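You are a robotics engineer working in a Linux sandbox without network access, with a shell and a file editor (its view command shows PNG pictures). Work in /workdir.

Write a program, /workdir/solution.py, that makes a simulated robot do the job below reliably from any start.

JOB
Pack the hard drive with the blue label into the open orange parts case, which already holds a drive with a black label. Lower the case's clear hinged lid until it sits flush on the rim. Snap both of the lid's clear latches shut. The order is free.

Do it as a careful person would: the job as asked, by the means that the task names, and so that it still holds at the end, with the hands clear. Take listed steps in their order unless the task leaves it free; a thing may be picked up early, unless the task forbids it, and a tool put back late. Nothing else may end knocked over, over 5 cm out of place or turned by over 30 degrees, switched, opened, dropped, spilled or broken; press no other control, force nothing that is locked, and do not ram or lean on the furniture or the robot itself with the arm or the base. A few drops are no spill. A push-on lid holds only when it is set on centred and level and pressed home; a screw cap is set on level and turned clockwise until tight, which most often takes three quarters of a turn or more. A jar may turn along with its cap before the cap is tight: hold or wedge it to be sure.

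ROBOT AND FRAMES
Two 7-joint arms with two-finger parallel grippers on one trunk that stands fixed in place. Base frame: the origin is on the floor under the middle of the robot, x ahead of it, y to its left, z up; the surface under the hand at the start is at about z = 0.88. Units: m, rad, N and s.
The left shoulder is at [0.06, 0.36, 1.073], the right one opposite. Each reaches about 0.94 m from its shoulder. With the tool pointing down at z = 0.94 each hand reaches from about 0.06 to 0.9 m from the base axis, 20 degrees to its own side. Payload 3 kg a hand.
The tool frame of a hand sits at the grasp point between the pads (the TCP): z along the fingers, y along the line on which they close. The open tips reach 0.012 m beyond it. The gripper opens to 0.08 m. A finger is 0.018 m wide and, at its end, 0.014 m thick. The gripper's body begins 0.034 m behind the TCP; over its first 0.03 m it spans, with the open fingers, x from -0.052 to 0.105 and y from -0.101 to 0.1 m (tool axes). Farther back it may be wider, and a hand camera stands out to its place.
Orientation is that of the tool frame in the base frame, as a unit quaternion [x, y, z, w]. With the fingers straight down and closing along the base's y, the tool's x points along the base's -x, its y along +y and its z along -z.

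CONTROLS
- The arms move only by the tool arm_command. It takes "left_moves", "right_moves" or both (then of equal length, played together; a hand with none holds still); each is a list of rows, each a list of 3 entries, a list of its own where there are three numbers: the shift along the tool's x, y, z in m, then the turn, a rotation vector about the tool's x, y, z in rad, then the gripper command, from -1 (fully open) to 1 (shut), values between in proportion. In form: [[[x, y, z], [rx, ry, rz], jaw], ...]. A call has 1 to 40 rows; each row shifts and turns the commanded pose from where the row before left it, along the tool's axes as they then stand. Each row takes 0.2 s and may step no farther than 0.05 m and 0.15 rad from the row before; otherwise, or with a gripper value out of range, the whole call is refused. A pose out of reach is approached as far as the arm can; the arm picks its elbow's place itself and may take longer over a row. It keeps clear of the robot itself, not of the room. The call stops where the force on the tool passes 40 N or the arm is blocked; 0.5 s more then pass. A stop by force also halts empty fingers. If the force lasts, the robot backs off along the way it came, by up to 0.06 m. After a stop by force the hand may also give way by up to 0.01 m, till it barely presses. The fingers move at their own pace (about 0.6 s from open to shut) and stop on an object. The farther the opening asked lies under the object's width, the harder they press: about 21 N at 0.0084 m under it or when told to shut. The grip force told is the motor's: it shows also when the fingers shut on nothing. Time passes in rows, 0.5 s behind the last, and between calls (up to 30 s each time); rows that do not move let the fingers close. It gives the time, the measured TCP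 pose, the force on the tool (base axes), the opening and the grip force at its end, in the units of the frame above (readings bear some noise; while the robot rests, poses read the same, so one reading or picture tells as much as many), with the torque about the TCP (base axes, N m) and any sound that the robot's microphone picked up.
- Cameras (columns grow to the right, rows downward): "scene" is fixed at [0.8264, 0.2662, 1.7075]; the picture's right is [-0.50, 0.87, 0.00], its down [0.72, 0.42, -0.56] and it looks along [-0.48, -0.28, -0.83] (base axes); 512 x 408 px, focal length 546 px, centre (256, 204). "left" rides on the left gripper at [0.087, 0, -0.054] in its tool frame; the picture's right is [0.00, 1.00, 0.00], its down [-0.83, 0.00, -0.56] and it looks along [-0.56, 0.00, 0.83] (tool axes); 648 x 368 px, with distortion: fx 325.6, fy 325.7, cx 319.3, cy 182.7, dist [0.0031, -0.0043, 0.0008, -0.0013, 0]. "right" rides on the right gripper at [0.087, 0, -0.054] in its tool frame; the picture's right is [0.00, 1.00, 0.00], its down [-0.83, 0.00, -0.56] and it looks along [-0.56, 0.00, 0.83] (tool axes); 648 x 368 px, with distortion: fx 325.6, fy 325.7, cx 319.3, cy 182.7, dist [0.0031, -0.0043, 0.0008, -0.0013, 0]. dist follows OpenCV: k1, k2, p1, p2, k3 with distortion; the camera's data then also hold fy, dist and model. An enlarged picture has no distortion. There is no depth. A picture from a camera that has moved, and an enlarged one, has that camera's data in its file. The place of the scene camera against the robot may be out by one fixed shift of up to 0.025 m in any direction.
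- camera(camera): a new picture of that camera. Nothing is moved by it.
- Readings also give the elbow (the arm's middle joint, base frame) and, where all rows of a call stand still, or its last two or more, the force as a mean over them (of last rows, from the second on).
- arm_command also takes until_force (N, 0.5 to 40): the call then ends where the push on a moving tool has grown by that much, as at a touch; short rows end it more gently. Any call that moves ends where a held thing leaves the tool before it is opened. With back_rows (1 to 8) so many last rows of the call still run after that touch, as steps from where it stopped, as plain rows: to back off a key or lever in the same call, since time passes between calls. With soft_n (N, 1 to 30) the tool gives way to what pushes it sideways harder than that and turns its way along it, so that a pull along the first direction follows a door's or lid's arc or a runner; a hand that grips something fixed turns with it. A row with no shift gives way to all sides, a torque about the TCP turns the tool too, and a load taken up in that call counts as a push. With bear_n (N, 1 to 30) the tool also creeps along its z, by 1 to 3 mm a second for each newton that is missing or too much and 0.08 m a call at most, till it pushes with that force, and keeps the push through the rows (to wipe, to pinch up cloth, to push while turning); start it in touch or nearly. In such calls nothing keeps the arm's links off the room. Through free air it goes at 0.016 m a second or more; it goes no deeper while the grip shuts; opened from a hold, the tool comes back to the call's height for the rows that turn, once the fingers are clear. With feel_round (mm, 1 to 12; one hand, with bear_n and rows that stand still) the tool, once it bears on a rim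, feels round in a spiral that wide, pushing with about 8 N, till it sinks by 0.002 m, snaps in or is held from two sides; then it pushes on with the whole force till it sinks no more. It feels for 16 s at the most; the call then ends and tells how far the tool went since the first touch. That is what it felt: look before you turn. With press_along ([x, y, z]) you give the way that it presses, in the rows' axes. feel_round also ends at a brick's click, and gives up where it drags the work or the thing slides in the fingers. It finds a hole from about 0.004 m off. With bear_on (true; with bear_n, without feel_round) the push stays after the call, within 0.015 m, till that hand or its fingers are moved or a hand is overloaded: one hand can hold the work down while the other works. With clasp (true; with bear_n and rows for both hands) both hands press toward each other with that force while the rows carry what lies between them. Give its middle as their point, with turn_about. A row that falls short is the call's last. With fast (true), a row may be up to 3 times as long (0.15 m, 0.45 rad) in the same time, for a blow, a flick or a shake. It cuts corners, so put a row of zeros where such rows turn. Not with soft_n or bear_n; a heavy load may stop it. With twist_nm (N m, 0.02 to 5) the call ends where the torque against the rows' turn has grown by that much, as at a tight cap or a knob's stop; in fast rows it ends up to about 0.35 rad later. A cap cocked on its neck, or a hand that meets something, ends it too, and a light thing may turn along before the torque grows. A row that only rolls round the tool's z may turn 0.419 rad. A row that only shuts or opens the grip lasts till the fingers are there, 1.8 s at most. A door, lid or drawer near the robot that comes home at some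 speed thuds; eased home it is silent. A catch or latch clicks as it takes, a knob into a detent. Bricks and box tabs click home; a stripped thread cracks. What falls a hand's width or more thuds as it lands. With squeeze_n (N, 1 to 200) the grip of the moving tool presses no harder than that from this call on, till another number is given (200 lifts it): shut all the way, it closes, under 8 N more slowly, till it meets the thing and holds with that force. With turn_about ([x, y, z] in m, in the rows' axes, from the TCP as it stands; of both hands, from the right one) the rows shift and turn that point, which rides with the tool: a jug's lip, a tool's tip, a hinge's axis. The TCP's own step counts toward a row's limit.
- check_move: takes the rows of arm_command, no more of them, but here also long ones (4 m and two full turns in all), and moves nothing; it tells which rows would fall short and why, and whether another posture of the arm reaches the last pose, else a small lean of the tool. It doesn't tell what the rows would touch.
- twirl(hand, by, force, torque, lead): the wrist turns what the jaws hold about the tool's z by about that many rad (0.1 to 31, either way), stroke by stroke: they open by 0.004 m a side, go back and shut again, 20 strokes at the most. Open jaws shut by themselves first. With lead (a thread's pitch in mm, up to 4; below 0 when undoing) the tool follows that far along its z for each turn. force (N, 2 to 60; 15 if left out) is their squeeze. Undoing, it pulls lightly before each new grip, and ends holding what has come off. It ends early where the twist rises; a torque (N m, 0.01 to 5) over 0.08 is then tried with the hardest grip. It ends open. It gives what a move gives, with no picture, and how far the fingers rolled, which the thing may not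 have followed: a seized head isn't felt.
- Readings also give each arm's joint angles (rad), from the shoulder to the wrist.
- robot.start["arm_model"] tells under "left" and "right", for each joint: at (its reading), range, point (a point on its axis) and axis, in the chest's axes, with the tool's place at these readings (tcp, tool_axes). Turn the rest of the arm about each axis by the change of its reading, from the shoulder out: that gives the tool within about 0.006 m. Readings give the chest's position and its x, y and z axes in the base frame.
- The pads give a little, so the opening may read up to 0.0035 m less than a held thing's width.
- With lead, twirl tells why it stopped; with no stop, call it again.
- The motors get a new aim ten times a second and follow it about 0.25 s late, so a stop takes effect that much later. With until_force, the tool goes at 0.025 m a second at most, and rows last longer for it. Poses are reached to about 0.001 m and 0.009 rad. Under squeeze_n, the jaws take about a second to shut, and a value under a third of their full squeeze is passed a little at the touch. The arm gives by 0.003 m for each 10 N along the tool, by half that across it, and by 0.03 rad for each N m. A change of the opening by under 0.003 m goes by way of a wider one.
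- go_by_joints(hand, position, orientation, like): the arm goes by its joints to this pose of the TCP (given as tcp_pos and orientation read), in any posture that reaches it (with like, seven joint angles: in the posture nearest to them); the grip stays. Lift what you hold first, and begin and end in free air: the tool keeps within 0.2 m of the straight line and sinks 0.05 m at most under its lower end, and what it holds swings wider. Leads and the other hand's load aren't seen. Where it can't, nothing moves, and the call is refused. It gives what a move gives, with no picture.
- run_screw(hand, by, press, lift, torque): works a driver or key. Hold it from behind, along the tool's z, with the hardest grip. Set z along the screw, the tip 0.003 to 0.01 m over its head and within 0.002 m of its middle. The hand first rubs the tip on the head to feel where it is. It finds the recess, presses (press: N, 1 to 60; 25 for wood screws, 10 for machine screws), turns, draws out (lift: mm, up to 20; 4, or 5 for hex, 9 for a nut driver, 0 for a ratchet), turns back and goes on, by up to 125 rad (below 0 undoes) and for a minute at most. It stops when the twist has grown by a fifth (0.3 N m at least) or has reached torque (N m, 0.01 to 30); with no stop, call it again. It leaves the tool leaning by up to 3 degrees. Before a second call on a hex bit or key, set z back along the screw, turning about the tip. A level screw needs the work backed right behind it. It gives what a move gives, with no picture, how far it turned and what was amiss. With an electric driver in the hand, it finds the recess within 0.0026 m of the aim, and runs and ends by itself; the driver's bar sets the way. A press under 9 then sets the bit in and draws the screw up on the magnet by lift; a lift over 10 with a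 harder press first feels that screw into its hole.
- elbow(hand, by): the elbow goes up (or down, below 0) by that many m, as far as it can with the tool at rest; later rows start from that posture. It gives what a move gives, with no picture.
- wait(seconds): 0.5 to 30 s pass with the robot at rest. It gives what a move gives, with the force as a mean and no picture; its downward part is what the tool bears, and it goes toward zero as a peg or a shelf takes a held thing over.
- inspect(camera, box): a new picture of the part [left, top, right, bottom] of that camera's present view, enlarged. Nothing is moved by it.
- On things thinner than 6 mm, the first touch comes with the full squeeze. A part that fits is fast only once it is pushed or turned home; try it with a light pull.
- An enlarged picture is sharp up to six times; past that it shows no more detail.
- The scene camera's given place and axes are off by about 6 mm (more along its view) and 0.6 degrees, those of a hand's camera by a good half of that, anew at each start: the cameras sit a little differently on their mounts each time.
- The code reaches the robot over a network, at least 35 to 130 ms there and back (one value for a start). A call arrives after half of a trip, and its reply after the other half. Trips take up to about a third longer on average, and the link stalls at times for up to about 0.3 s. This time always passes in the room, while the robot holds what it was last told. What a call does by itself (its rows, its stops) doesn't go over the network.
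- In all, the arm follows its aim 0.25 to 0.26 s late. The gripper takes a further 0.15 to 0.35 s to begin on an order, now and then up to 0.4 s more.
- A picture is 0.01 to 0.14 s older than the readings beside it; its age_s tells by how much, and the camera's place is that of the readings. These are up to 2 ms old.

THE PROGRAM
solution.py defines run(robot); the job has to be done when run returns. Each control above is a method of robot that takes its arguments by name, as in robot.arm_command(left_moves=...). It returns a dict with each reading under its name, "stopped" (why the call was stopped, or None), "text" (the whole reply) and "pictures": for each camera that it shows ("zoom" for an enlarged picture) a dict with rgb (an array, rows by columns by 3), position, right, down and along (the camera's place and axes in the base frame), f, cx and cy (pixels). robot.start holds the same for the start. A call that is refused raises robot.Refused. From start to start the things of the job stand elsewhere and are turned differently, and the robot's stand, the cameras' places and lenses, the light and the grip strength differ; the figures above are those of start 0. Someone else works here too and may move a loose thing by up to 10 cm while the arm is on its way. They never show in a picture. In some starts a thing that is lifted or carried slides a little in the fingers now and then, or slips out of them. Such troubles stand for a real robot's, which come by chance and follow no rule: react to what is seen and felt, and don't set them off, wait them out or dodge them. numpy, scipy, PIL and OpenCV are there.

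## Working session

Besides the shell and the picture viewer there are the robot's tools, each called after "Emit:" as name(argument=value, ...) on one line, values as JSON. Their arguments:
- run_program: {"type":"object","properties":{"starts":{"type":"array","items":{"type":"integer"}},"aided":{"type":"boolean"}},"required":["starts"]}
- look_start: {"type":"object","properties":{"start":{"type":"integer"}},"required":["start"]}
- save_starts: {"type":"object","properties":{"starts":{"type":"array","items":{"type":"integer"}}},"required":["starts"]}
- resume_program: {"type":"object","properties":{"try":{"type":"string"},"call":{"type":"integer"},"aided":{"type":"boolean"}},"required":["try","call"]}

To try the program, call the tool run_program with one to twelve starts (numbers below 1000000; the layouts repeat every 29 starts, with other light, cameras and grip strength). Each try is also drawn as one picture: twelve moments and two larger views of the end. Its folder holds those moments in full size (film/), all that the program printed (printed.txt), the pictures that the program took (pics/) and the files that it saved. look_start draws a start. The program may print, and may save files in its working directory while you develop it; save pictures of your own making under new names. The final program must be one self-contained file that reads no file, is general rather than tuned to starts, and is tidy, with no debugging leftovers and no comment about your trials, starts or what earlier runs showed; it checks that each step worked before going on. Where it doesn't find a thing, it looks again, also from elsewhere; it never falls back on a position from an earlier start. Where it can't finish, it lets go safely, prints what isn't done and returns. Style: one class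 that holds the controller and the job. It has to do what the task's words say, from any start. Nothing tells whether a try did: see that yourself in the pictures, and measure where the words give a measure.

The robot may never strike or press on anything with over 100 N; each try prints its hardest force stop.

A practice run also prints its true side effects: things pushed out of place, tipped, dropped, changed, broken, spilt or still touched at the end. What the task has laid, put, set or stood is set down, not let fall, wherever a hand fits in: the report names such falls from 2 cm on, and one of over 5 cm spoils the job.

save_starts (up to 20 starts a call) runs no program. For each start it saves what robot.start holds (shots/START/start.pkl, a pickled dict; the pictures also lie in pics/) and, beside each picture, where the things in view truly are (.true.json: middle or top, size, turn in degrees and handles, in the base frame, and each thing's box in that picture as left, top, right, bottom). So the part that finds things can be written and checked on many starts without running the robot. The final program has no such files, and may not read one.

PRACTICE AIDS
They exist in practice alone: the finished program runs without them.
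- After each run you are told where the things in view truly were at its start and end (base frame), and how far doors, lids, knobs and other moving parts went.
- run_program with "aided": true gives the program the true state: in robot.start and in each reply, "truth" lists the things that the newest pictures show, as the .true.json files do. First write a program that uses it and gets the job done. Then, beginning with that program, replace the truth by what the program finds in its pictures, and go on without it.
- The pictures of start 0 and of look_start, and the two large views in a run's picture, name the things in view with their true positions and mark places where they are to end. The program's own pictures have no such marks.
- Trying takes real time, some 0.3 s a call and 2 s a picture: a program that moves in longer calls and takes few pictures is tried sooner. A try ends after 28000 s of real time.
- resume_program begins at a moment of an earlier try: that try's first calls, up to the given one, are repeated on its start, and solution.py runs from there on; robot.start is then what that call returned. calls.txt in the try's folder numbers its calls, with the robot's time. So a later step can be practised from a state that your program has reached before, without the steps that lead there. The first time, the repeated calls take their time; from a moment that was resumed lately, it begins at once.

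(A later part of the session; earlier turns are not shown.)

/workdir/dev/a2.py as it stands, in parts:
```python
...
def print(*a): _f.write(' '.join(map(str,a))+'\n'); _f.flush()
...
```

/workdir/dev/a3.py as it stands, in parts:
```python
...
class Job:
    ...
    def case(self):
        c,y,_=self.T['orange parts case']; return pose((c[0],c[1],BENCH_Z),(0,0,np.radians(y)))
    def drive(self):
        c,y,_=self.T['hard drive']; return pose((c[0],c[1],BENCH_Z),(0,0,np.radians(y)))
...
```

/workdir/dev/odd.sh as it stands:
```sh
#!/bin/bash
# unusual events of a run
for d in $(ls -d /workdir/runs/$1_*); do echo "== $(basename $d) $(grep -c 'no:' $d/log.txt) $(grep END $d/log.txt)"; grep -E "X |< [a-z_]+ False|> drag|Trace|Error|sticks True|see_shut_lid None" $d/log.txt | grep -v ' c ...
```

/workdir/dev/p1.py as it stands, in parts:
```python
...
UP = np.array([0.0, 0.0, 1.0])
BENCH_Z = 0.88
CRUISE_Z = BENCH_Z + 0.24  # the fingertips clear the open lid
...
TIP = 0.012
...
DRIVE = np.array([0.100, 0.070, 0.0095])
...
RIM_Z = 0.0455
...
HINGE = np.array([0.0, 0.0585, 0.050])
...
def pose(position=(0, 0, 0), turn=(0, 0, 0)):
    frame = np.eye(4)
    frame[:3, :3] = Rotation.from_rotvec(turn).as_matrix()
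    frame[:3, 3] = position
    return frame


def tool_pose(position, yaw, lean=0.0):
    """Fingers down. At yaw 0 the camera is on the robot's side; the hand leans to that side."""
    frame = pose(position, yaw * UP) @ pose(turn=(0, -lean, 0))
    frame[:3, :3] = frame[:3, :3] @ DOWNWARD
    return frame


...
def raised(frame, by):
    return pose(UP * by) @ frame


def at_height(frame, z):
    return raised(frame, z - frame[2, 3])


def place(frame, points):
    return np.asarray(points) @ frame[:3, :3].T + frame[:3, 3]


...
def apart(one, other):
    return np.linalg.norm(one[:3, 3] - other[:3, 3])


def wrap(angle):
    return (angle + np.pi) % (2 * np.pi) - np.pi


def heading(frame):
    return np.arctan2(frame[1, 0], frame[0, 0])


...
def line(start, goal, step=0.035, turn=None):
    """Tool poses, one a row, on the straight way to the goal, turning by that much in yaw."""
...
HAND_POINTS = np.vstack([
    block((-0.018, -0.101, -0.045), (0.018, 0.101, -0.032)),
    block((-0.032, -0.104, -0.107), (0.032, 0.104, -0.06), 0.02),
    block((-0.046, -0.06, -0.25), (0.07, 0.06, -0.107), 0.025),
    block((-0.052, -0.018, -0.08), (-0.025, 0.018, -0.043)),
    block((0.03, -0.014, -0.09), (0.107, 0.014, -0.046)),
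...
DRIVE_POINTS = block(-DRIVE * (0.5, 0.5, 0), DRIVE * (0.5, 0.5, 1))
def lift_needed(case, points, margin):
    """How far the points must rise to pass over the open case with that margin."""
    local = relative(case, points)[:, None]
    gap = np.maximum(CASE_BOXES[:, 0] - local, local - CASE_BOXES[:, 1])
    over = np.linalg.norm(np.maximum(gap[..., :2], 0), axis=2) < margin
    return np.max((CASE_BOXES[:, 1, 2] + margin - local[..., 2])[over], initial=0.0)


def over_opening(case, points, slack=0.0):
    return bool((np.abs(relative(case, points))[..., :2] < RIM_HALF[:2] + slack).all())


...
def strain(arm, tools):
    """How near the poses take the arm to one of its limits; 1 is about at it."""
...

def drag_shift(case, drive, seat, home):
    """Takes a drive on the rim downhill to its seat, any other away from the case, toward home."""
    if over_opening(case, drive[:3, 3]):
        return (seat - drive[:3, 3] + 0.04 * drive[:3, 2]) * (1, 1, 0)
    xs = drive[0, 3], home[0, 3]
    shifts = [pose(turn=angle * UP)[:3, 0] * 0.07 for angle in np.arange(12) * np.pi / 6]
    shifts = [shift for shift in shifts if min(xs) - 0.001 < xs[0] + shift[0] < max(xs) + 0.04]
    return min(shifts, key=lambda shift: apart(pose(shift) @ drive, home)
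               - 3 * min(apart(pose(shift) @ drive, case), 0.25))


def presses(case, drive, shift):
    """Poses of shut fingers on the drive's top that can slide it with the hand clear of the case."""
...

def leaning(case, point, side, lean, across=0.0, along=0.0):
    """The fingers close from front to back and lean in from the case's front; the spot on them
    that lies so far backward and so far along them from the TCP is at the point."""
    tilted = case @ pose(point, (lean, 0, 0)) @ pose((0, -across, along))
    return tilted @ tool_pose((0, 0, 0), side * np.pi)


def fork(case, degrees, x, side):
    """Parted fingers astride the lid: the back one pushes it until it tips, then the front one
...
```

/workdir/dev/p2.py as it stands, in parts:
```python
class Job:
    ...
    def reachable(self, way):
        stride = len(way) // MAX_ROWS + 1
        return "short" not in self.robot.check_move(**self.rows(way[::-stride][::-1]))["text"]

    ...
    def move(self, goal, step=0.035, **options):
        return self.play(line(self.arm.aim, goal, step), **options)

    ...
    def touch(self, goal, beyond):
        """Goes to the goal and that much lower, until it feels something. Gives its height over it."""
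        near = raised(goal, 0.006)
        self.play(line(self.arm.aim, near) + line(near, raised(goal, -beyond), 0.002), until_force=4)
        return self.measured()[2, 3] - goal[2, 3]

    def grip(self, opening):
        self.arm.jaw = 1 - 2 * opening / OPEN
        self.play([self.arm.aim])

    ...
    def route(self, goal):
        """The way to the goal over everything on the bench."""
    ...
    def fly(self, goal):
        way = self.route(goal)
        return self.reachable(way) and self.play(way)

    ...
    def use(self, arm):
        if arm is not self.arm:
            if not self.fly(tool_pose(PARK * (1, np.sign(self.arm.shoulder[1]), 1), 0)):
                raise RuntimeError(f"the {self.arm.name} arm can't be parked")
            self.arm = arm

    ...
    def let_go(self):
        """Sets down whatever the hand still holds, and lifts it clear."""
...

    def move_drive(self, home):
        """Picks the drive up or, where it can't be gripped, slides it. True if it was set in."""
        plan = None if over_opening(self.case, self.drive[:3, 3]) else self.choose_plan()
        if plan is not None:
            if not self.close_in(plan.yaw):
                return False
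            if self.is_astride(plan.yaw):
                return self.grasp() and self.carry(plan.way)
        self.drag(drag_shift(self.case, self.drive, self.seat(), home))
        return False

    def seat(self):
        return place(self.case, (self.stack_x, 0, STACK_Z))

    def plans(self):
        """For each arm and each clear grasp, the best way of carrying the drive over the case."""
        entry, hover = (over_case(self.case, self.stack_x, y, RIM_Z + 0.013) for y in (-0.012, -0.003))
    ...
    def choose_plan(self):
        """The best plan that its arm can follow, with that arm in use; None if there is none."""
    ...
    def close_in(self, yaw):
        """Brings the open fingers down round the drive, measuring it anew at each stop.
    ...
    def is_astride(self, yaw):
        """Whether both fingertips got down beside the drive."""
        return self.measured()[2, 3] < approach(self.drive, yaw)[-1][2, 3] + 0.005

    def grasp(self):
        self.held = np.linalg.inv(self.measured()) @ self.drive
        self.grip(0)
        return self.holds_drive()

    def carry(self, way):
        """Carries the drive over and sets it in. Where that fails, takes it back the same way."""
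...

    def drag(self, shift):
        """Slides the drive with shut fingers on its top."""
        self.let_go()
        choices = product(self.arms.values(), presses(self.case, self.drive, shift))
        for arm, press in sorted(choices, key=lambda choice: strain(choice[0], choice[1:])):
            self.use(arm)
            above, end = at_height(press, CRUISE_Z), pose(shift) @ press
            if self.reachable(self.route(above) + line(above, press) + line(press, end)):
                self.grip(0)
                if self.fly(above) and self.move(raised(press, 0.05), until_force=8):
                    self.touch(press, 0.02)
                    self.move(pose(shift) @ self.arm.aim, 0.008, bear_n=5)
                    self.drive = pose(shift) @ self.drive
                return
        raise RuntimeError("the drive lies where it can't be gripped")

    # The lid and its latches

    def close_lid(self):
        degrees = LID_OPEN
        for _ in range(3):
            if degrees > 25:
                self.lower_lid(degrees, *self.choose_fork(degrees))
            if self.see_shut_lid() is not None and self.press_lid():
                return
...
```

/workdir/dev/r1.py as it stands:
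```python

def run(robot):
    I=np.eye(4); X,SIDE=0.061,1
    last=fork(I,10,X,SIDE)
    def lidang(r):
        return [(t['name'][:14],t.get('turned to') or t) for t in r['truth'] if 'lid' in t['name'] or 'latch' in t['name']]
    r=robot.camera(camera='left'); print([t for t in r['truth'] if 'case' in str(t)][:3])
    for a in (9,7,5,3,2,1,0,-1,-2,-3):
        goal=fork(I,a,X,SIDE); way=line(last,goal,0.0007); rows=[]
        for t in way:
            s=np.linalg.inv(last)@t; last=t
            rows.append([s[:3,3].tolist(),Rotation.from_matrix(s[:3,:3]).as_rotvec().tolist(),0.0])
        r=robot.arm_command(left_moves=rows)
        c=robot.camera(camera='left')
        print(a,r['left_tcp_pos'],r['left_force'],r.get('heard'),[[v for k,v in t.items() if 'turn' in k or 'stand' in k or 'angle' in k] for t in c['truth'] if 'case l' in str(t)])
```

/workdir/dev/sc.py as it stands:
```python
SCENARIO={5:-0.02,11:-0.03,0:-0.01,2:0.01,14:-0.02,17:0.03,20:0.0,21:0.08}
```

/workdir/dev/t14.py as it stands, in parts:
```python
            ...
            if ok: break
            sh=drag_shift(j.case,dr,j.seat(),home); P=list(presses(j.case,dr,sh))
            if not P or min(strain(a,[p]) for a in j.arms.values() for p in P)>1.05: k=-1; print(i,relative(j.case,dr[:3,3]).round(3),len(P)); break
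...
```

Emit:
resume_program(try="024_start50", call=104, aided=true)

```text
start 50: the program ran to its end; ended at 148 s after 21 calls; force stops 0; side effects: orange case lid is still touched; picture: runs/026_start50/film.png
truly, at the start (base frame, m): hard drive middle [0.611, -0.328, 0.885], turned -93.0 degrees; orange parts case top [0.481, 0.141, 0.883], turned 71.0 degrees; parts case lid middle [0.423, 0.161, 0.988], turned to 92.0 degrees (shut 0.0, open 92.0); left case latch middle [0.402, 0.105, 1.064], turned to 80.0 degrees (shut 0.0, open 80.0); right case latch middle [0.442, 0.22, 1.064], turned to 80.0 degrees (shut 0.0, open 80.0); parts case middle [0.483, 0.14, 0.903], turned 71.0 degrees; hard drive middle [0.469, 0.107, 0.889], turned 71.0 degrees; lithium cell middle [0.685, -0.13, 0.889], turned -90.0 degrees; precision screwdriver middle [0.53, 0.571, 0.891], turned -93.0 degrees; lithium cell middle [0.719, -0.13, 0.889], turned -90.0 degrees; board fragment middle [0.7, 0.3, 0.884], turned -90.0 degrees; precision screwdriver middle [0.531, 0.597, 0.891], turned -93.0 degrees; screwdriver tray middle [0.532, 0.609, 0.9], turned -93.0 degrees; lithium cell middle [0.753, -0.13, 0.889], turned -90.0 degrees
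truly, at the end (base frame, m): parts case lid middle [0.477, 0.141, 0.932], turned to -0.0 degrees (shut 0.0, open 92.0); left case latch middle [0.531, 0.061, 0.93], turned to 79.8 degrees (shut 0.0, open 80.0); right case latch middle [0.568, 0.177, 0.93], turned to 80.0 degrees (shut 0.0, open 80.0); parts case middle [0.479, 0.141, 0.903], turned 72.0 degrees; flex offcut middle [0.689, 0.08, 0.888], turned 44.0 degrees; board fragment middle [0.7, 0.3, 0.884], turned -90.0 degrees; steel bracket middle [0.745, 0.089, 0.884], turned 111.0 degrees; disk eraser switch middle [0.807, 0.256, 0.974], turned to -22.0 degrees (shut -22.0, open 22.0); monitor socket middle [0.77, 0.335, 0.886], turned -23.0 degrees; disk eraser drawer middle [0.861, 0.19, 0.909], slid to 0.0 (shut 0.0, open 0.125); lithium cell middle [0.685, -0.13, 0.889], turned -90.0 degrees; lithium cell middle [0.719, -0.13, 0.889], turned -90.0 degrees; cell tester spring contact middle [0.88, 0.013, 0.944], slid to -0.0 (shut 0.0, open 0.011); lithium cell middle [0.753, -0.13, 0.889], turned -90.0 degrees; cell tester middle [0.87, -0.02, 0.912], turned -90.0 degrees; disk eraser middle [0.93, 0.19, 0.945], turned -90.0 degrees
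truly, parts that move: parts case lid turns from 0 (shut) to 92 (open) degrees: 92 at the start, -0 to 92 on the way, -0 at the end; left case latch turns from 0 (shut) to 80 (open) degrees: 80 at the start, 79.8 to 80 on the way, 79.8 at the end; right case latch turns from 0 (shut) to 80 (open) degrees: 80 at the start, 80 to 80 on the way, 80 at the end; laptop lid turns from 0 (shut) to 120 (open) degrees: -0 at the start, -0 to -0 on the way, -0 at the end; erase button slides from 0 (shut) to 3 (open) mm: -0 at the start, -0 to -0 on the way, -0 at the end; disk eraser switch turns from -22 (shut) to 22 (open) degrees: -22 at the start, -22 to -22 on the way, -22 at the end; preheater dial turns from 0 (shut) to 120 (open) degrees: 0 at the start, 0 to 0 on the way, 0 at the end; scrap scale tare button slides from 0 (shut) to 2 (open) mm: -0 at the start, -0 to -0 on the way, -0 at the end
[{'name': 'orange parts case', 'top': [0.478, 0.141, 0.883], 'size': [0.176, 0.092], 'yaw': 72.0}, {'name': 'parts case lid', 'centre': [0.477, 0.141, 0.941], 'handles': [[0.531, 0.123, 0.951]], 'moves': 'turns', 'axis': [-0.32, -0.95, 0.0], 'pivot': [0.423, 0.159, 0.93], 'now': 9.3, 'shut_open': [0.0, 92.0]}, {'name': 'left case latch', 'centre': [0.53, 0.061, 0.952], 'handles': [[0.539, 0.058, 0.952]], 'moves': 'turns', 'axis': [-0.32, -0.95, 0.0], 'pivot': [0.516, 0.065, 0.951], 'now': 79.9, 'shut_open': [0.0, 80.0]}]
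9 [0.563, 0.1749, 0.9604] [0.9, -0.8, -0.1] None [[], [], []]
7 [0.564, 0.1745, 0.9566] [0.5, 0.1, 0.0] None [[], [], []]
5 [0.5636, 0.1751, 0.9502] [0.3, 0.1, -0.5] None [[], [], []]
3 [0.5635, 0.1743, 0.9451] [0.0, -0.4, 0.1] None [[], [], []]
2 [0.5642, 0.1749, 0.9428] [0.3, -0.5, 0.6] None [[], [], []]
1 [0.5648, 0.175, 0.9407] [-0.3, 0.4, -0.6] None [[], [], []]
0 [0.5644, 0.1741, 0.938] [-0.2, 0.4, -0.6] None [[], [], []]
-1 [0.5651, 0.1751, 0.9358] [-0.5, -0.7, 0.8] None [[], [], []]
-2 [0.5647, 0.1744, 0.9331] [-0.1, 0.0, 0.0] None [[], [], []]
-3 [0.5648, 0.1742, 0.9328] [-1.0, 1.1, 4.6] None [[], [], []]
```

```bash
cd /workdir && sed -i "s/\[\[v for k,v in t.items() if 'turn' in k or 'stand' in k or 'angle' in k\] for t in c\['truth'\] if 'case l' in str(t)\]/[t['now'] for t in c['truth'] if 'case l' in t['name']]/; s/; print(\[t for t in r.*$//" dev/r1.py && cat dev/p1.py dev/r1.py > solution.py; ls runs/026_start50/pics | head -20; grep -n -A8 "def play" dev/p2.py | head -3; grep "thu" runs/019_start{11,6}/log.txt runs/022_start30/log.txt | cut -c1-200; sed -n '104,107p' runs/024_start50/calls.txt
```

```text
126_left.json
126_left.png
128_left.json
128_left.png
130_left.json
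130_left.png
133_left.json
133_left.png
135_left.json
135_left.png
137_left.json
137_left.png
139_left.json
139_left.png
141_left.json
141_left.png
144_left.json
144_left.png
146_left.json
146_left.png
54:    def play(self, way, **options):
55-        """Moves the tool through the poses; False if it was stopped or fell short."""
56-        for first in range(0, len(way), MAX_ROWS):
runs/019_start11/log.txt:  heard thud
runs/019_start6/log.txt:  heard thud
runs/022_start30/log.txt:  X arm_command 133.0 stopped in row 24 (left hand): the force on the tool changed by as much as was asked; the   thud
104 130.2 s arm_command
105 132.2 s arm_command
106 137.6 s arm_command
107 139.6 s arm_command
```

Emit:
resume_program(try="024_start50", call=104, aided=true)

```text
start 50: the program ran to its end; ended at 148 s after 21 calls; force stops 0; side effects: orange case lid is still touched; picture: runs/027_start50/film.png
truly, at the start (base frame, m): hard drive middle [0.611, -0.328, 0.885], turned -93.0 degrees; orange parts case top [0.481, 0.141, 0.883], turned 71.0 degrees; parts case lid middle [0.423, 0.161, 0.988], turned to 92.0 degrees (shut 0.0, open 92.0); left case latch middle [0.402, 0.105, 1.064], turned to 80.0 degrees (shut 0.0, open 80.0); right case latch middle [0.442, 0.22, 1.064], turned to 80.0 degrees (shut 0.0, open 80.0); parts case middle [0.483, 0.14, 0.903], turned 71.0 degrees; hard drive middle [0.469, 0.107, 0.889], turned 71.0 degrees; lithium cell middle [0.685, -0.13, 0.889], turned -90.0 degrees; precision screwdriver middle [0.53, 0.571, 0.891], turned -93.0 degrees; lithium cell middle [0.719, -0.13, 0.889], turned -90.0 degrees; board fragment middle [0.7, 0.3, 0.884], turned -90.0 degrees; precision screwdriver middle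 [0.531, 0.597, 0.891], turned -93.0 degrees; screwdriver tray middle [0.532, 0.609, 0.9], turned -93.0 degrees; lithium cell middle [0.753, -0.13, 0.889], turned -90.0 degrees
truly, at the end (base frame, m): parts case lid middle [0.477, 0.141, 0.932], turned to -0.0 degrees (shut 0.0, open 92.0); left case latch middle [0.53, 0.061, 0.93], turned to 79.8 degrees (shut 0.0, open 80.0); right case latch middle [0.568, 0.177, 0.93], turned to 80.0 degrees (shut 0.0, open 80.0); parts case middle [0.479, 0.141, 0.903], turned 72.0 degrees; flex offcut middle [0.689, 0.08, 0.888], turned 44.0 degrees; board fragment middle [0.7, 0.3, 0.884], turned -90.0 degrees; steel bracket middle [0.745, 0.089, 0.884], turned 111.0 degrees; disk eraser switch middle [0.807, 0.256, 0.974], turned to -22.0 degrees (shut -22.0, open 22.0); monitor socket middle [0.77, 0.335, 0.886], turned -23.0 degrees; disk eraser drawer middle [0.861, 0.19, 0.909], slid to 0.0 (shut 0.0, open 0.125); lithium cell middle [0.685, -0.13, 0.889], turned -90.0 degrees; lithium cell middle [0.719, -0.13, 0.889], turned -90.0 degrees; cell tester spring contact middle [0.88, 0.013, 0.944], slid to -0.0 (shut 0.0, open 0.011); lithium cell middle [0.753, -0.13, 0.889], turned -90.0 degrees; cell tester middle [0.87, -0.02, 0.912], turned -90.0 degrees; disk eraser middle [0.93, 0.19, 0.945], turned -90.0 degrees
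truly, parts that move: parts case lid turns from 0 (shut) to 92 (open) degrees: 92 at the start, -0 to 92 on the way, -0 at the end; left case latch turns from 0 (shut) to 80 (open) degrees: 80 at the start, 79.8 to 80 on the way, 79.8 at the end; right case latch turns from 0 (shut) to 80 (open) degrees: 80 at the start, 80 to 80 on the way, 80 at the end; disk eraser switch turns from -22 (shut) to 22 (open) degrees: -22 at the start, -22 to -22 on the way, -22 at the end; disk eraser drawer slides from 0 (shut) to 125 (open) mm: 0 at the start, 0 to 0 on the way, 0 at the end; cell tester spring contact slides from 0 (shut) to 11 (open) mm: -0 at the start, -0 to -0 on the way, -0 at the end
9 [0.563, 0.1749, 0.9604] [0.8, -0.8, -0.1] None [8.4, 79.9, 80.0]
7 [0.564, 0.1745, 0.9563] [0.3, 0.2, 0.0] None [6.4, 79.9, 80.0]
5 [0.5637, 0.1751, 0.9497] [0.4, 0.0, -0.5] None [4.0, 79.9, 80.0]
3 [0.5634, 0.1743, 0.9452] [0.0, -0.4, 0.0] None [1.8, 79.8, 80.0]
2 [0.5646, 0.1754, 0.9427] [0.4, 0.3, -0.6] None [0.4, 79.8, 80.0]
1 [0.5653, 0.1748, 0.9397] [-0.3, 0.4, -0.6] None [-0.0, 79.8, 80.0]
0 [0.5643, 0.1742, 0.9376] [-0.2, 0.4, -0.6] None [-0.0, 79.8, 80.0]
-1 [0.5645, 0.1744, 0.9353] [0.0, 0.3, -0.2] None [-0.0, 79.8, 80.0]
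-2 [0.5646, 0.1745, 0.9332] [0.7, -0.1, 0.0] None [-0.0, 79.8, 80.0]
-3 [0.5648, 0.1745, 0.9329] [-0.8, 0.3, 4.0] None [-0.0, 79.8, 80.0]
```

```bash
cd /workdir && cat > dev/r1.py <<'E'

def run(robot):
    I=np.eye(4); X,SIDE=0.061,1
    S=SimpleNamespace(last=fork(I,10,X,SIDE))
    def go(angles,**o):
        rows=[]
        for a in angles:
            t=fork(I,a,X,SIDE); s=np.linalg.inv(S.last)@t; S.last=t
            rows.append([s[:3,3].tolist(),Rotation.from_matrix(s[:3,:3]).as_rotvec().tolist(),0.0])
        return robot.arm_command(left_moves=rows,**o)
    out={}
    for rep in range(6):
        for pitch in (.12,.25,.4,.6,1.0):
            go(np.arange(9,2.9+rep*.15,-1)+rep*.15)
            r=go(np.arange(3+rep*.15-pitch,-1,-pitch)[:40],until_force=4)
            out.setdefault(pitch,[]).append((r.get('heard') or '-')[:1]+('s' if r['stopped'] else ''))
            go(np.arange(0,10.1,2))
        print([t['now'] for t in robot.camera(camera='left')['truth'] if 'case l' in t['name']],end=' ')
    print(out)
E
cat dev/p1.py dev/r1.py > solution.py
```

```text
(no output)
```

Emit:
resume_program(try="024_start50", call=104, aided=true)

```text
start 50: the program ran to its end; ended at 346 s after 96 calls; force stops 0; side effects: none; picture: runs/028_start50/film.png
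truly, at the start (base frame, m): hard drive middle [0.611, -0.328, 0.885], turned -93.0 degrees; orange parts case top [0.481, 0.141, 0.883], turned 71.0 degrees; parts case lid middle [0.423, 0.161, 0.988], turned to 92.0 degrees (shut 0.0, open 92.0); left case latch middle [0.402, 0.105, 1.064], turned to 80.0 degrees (shut 0.0, open 80.0); right case latch middle [0.442, 0.22, 1.064], turned to 80.0 degrees (shut 0.0, open 80.0); parts case middle [0.483, 0.14, 0.903], turned 71.0 degrees; hard drive middle [0.469, 0.107, 0.889], turned 71.0 degrees; lithium cell middle [0.685, -0.13, 0.889], turned -90.0 degrees; precision screwdriver middle [0.53, 0.571, 0.891], turned -93.0 degrees; lithium cell middle [0.719, -0.13, 0.889], turned -90.0 degrees; board fragment middle [0.7, 0.3, 0.884], turned -90.0 degrees; precision screwdriver middle [0.531, 0.597, 0.891], turned -93.0 degrees; screwdriver tray middle [0.532, 0.609, 0.9], turned -93.0 degrees; lithium cell middle [0.753, -0.13, 0.889], turned -90.0 degrees
truly, at the end (base frame, m): parts case lid middle [0.475, 0.142, 0.932], turned to -0.0 degrees (shut 0.0, open 92.0); left case latch middle [0.53, 0.062, 0.93], turned to 79.8 degrees (shut 0.0, open 80.0); right case latch middle [0.565, 0.179, 0.927], turned to 67.9 degrees (shut 0.0, open 80.0); parts case middle [0.477, 0.141, 0.903], turned 73.0 degrees; flex offcut middle [0.689, 0.08, 0.888], turned 44.0 degrees; board fragment middle [0.7, 0.3, 0.884], turned -90.0 degrees; steel bracket middle [0.745, 0.089, 0.884], turned 111.0 degrees; disk eraser switch middle [0.807, 0.256, 0.974], turned to -22.0 degrees (shut -22.0, open 22.0); monitor socket middle [0.77, 0.335, 0.886], turned -23.0 degrees; disk eraser drawer middle [0.861, 0.19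, 0.909], slid to 0.0 (shut 0.0, open 0.125); lithium cell middle [0.685, -0.13, 0.889], turned -90.0 degrees; lithium cell middle [0.719, -0.13, 0.889], turned -90.0 degrees; cell tester spring contact middle [0.88, 0.013, 0.944], slid to -0.0 (shut 0.0, open 0.011); cell tester middle [0.87, -0.02, 0.912], turned -90.0 degrees; lithium cell middle [0.753, -0.13, 0.889], turned -90.0 degrees; disk eraser middle [0.93, 0.19, 0.945], turned -90.0 degrees
truly, parts that move: parts case lid turns from 0 (shut) to 92 (open) degrees: 92 at the start, -0 to 92 on the way, -0 at the end; left case latch turns from 0 (shut) to 80 (open) degrees: 80 at the start, 79.8 to 80 on the way, 79.8 at the end; right case latch turns from 0 (shut) to 80 (open) degrees: 80 at the start, 67.9 to 80 on the way, 67.9 at the end; disk eraser switch turns from -22 (shut) to 22 (open) degrees: -22 at the start, -22 to -22 on the way, -22 at the end; disk eraser drawer slides from 0 (shut) to 125 (open) mm: 0 at the start, 0 to 0 on the way, 0 at the end; cell tester spring contact slides from 0 (shut) to 11 (open) mm: -0 at the start, -0 to -0 on the way, -0 at the end
[-0.0, 79.8, 71.5] [-0.0, 79.8, 67.9] [-0.0, 79.8, 67.9] [-0.0, 79.8, 67.9] [-0.0, 79.8, 67.9] [-0.0, 79.8, 67.9] {0.12: ['-', '-', '-', '-', '-', '-'], 0.25: ['-', '-', '-', '-', '-', '-'], 0.4: ['-', '-', '-', '-', '-', '-'], 0.6: ['-', '-', '-', '-', '-', '-'], 1.0: ['-', '-', '-', '-', '-', '-']}
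```

```bash
cd /workdir && python - <<'E'
p=open('dev/p1.py').read()
old=p[p.index('def drag_shift('):p.index('def leaning(')]
new='''def push_in(drive, seat):
    """A fingertip's start behind a drive on the rim, and the shift that pushes it off, downhill."""
    middle = drive[:3, 3]
    way = level_unit(drive[:3, 2] if drive[2, 2] < 0.98 else seat - middle)
    start = middle - way * (((middle - place(drive, DRIVE_POINTS)) @ way).max() + 0.025)
    start[2] = BENCH_Z + RIM_Z + 0.004
    return start, way * (abs((seat - middle) @ way) + 0.025)


def pull_away(case, drive, home):
    """A fingertip's start on the drive, and a shift that takes it off the case and toward home."""
    xs = drive[0, 3], home[0, 3]
    shifts = [pose(turn=angle * UP)[:3, 0] * 0.07 for angle in np.arange(12) * np.pi / 6]
    shifts = [shift for shift in shifts if min(xs) - 0.001 < xs[0] + shift[0] < max(xs) + 0.04]
    start = place(drive, UP * DRIVE[2] / 2) + 0.02 * level_unit(drive[:3, 3] - place(case, HINGE))
    return start, min(shifts, key=lambda shift: apart(pose(shift) @ drive, home)
                      - 3 * min(apart(pose(shift) @ drive, case), 0.25))


def pokes(case, start, shift):
    """Poses of shut fingers at the start that can make the shift with the hand off the case."""
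    body = HAND_POINTS[HAND_POINTS[:, 2] < -0.03]
    for lean, yaw in product((0.0, 0.3), heading(case) + np.arange(8) * np.pi / 4):
        poke = tool_pose(start, yaw, lean) @ pose(-TIP * UP)
        way = [poke] + line(poke, pose(shift) @ poke, 0.01)
        if not any(lift_needed(case, place(tool, body), 0.003) for tool in way):
            yield poke


'''
p=p.replace(old,new)
p=p.replace('''def wrap(angle):''','''def level_unit(vector):
    return vector * (1, 1, 0) / (np.linalg.norm(vector[:2]) + 1e-9)


def wrap(angle):''')
open('dev/p1.py','w').write(p)
p=open('dev/p2.py').read()
old=p[p.index('    def move_drive(self, home):'):p.index('    def seat(self):')]
new='''    def move_drive(self, home):
        """Picks the drive up or, where it can't be gripped, slides it. True if it was set in."""
        if over_opening(self.case, self.drive[:3, 3]):
            self.slide(*push_in(self.drive, self.seat()))
            return False
        plan = self.choose_plan()
        if plan is not None:
            if not self.close_in(plan.yaw):
                return False
            if self.is_astride(plan.yaw):
                return self.grasp() and self.carry(plan.way)
            self.let_go()
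        self.slide(*pull_away(self.case, self.drive, home), bear_n=5)
        return False

'''
p=p.replace(old,new)
old=p[p.index('    def drag(self, shift):'):p.index('    # The lid and its latches')]
new='''    def slide(self, start, shift, **pressure):
        """Sets shut fingers down at the start and slides the drive with them."""
        choices = product(self.arms.values(), pokes(self.case, start, shift))
        for arm, poke in sorted(choices, key=lambda choice: strain(choice[0], choice[1:])):
            self.use(arm)
            above, end = at_height(poke, CRUISE_Z), pose(shift) @ poke
            if self.reachable(self.route(above) + line(above, poke) + line(poke, end)):
                self.grip(0)
                if self.fly(above) and self.move(raised(poke, 0.05), until_force=8):
                    self.touch(poke, 0)
                    self.move(pose(shift) @ self.arm.aim, 0.006, **pressure)
                    self.drive = pose(shift) @ self.drive
                return
        raise RuntimeError("the drive lies where it can't be gripped")

'''
p=p.replace(old,new); open('dev/p2.py','w').write(p)
p=open('dev/dbg.py').read().replace(' drag ',' slide ');open('dev/dbg.py','w').write(p)
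p=open('dev/odd.sh').read().replace('> drag','> slide|DROP');open('dev/odd.sh','w').write(p)
p=open('dev/t14.py').read().replace("sh=drag_shift(j.case,dr,j.seat(),home); P=list(presses(j.case,dr,sh))","st,sh=pull_away(j.case,dr,home); P=list(pokes(j.case,st,sh))");open('dev/t14.py','w').write(p)
E
python dev/t14.py
echo 'SCENARIO={5:-0.02,11:-0.03,14:-0.02,22:-0.025,24:-0.015,26:-0.035,27:0.02}' > dev/sc.py
cat dev/p1.py dev/p2.py dev/dbg.py dev/lay.py dev/sc.py dev/hook.py > solution.py
```

```text
{0: 143, 1: 74, 2: 10, 3: 3, 4: 1, 5: 1}
```

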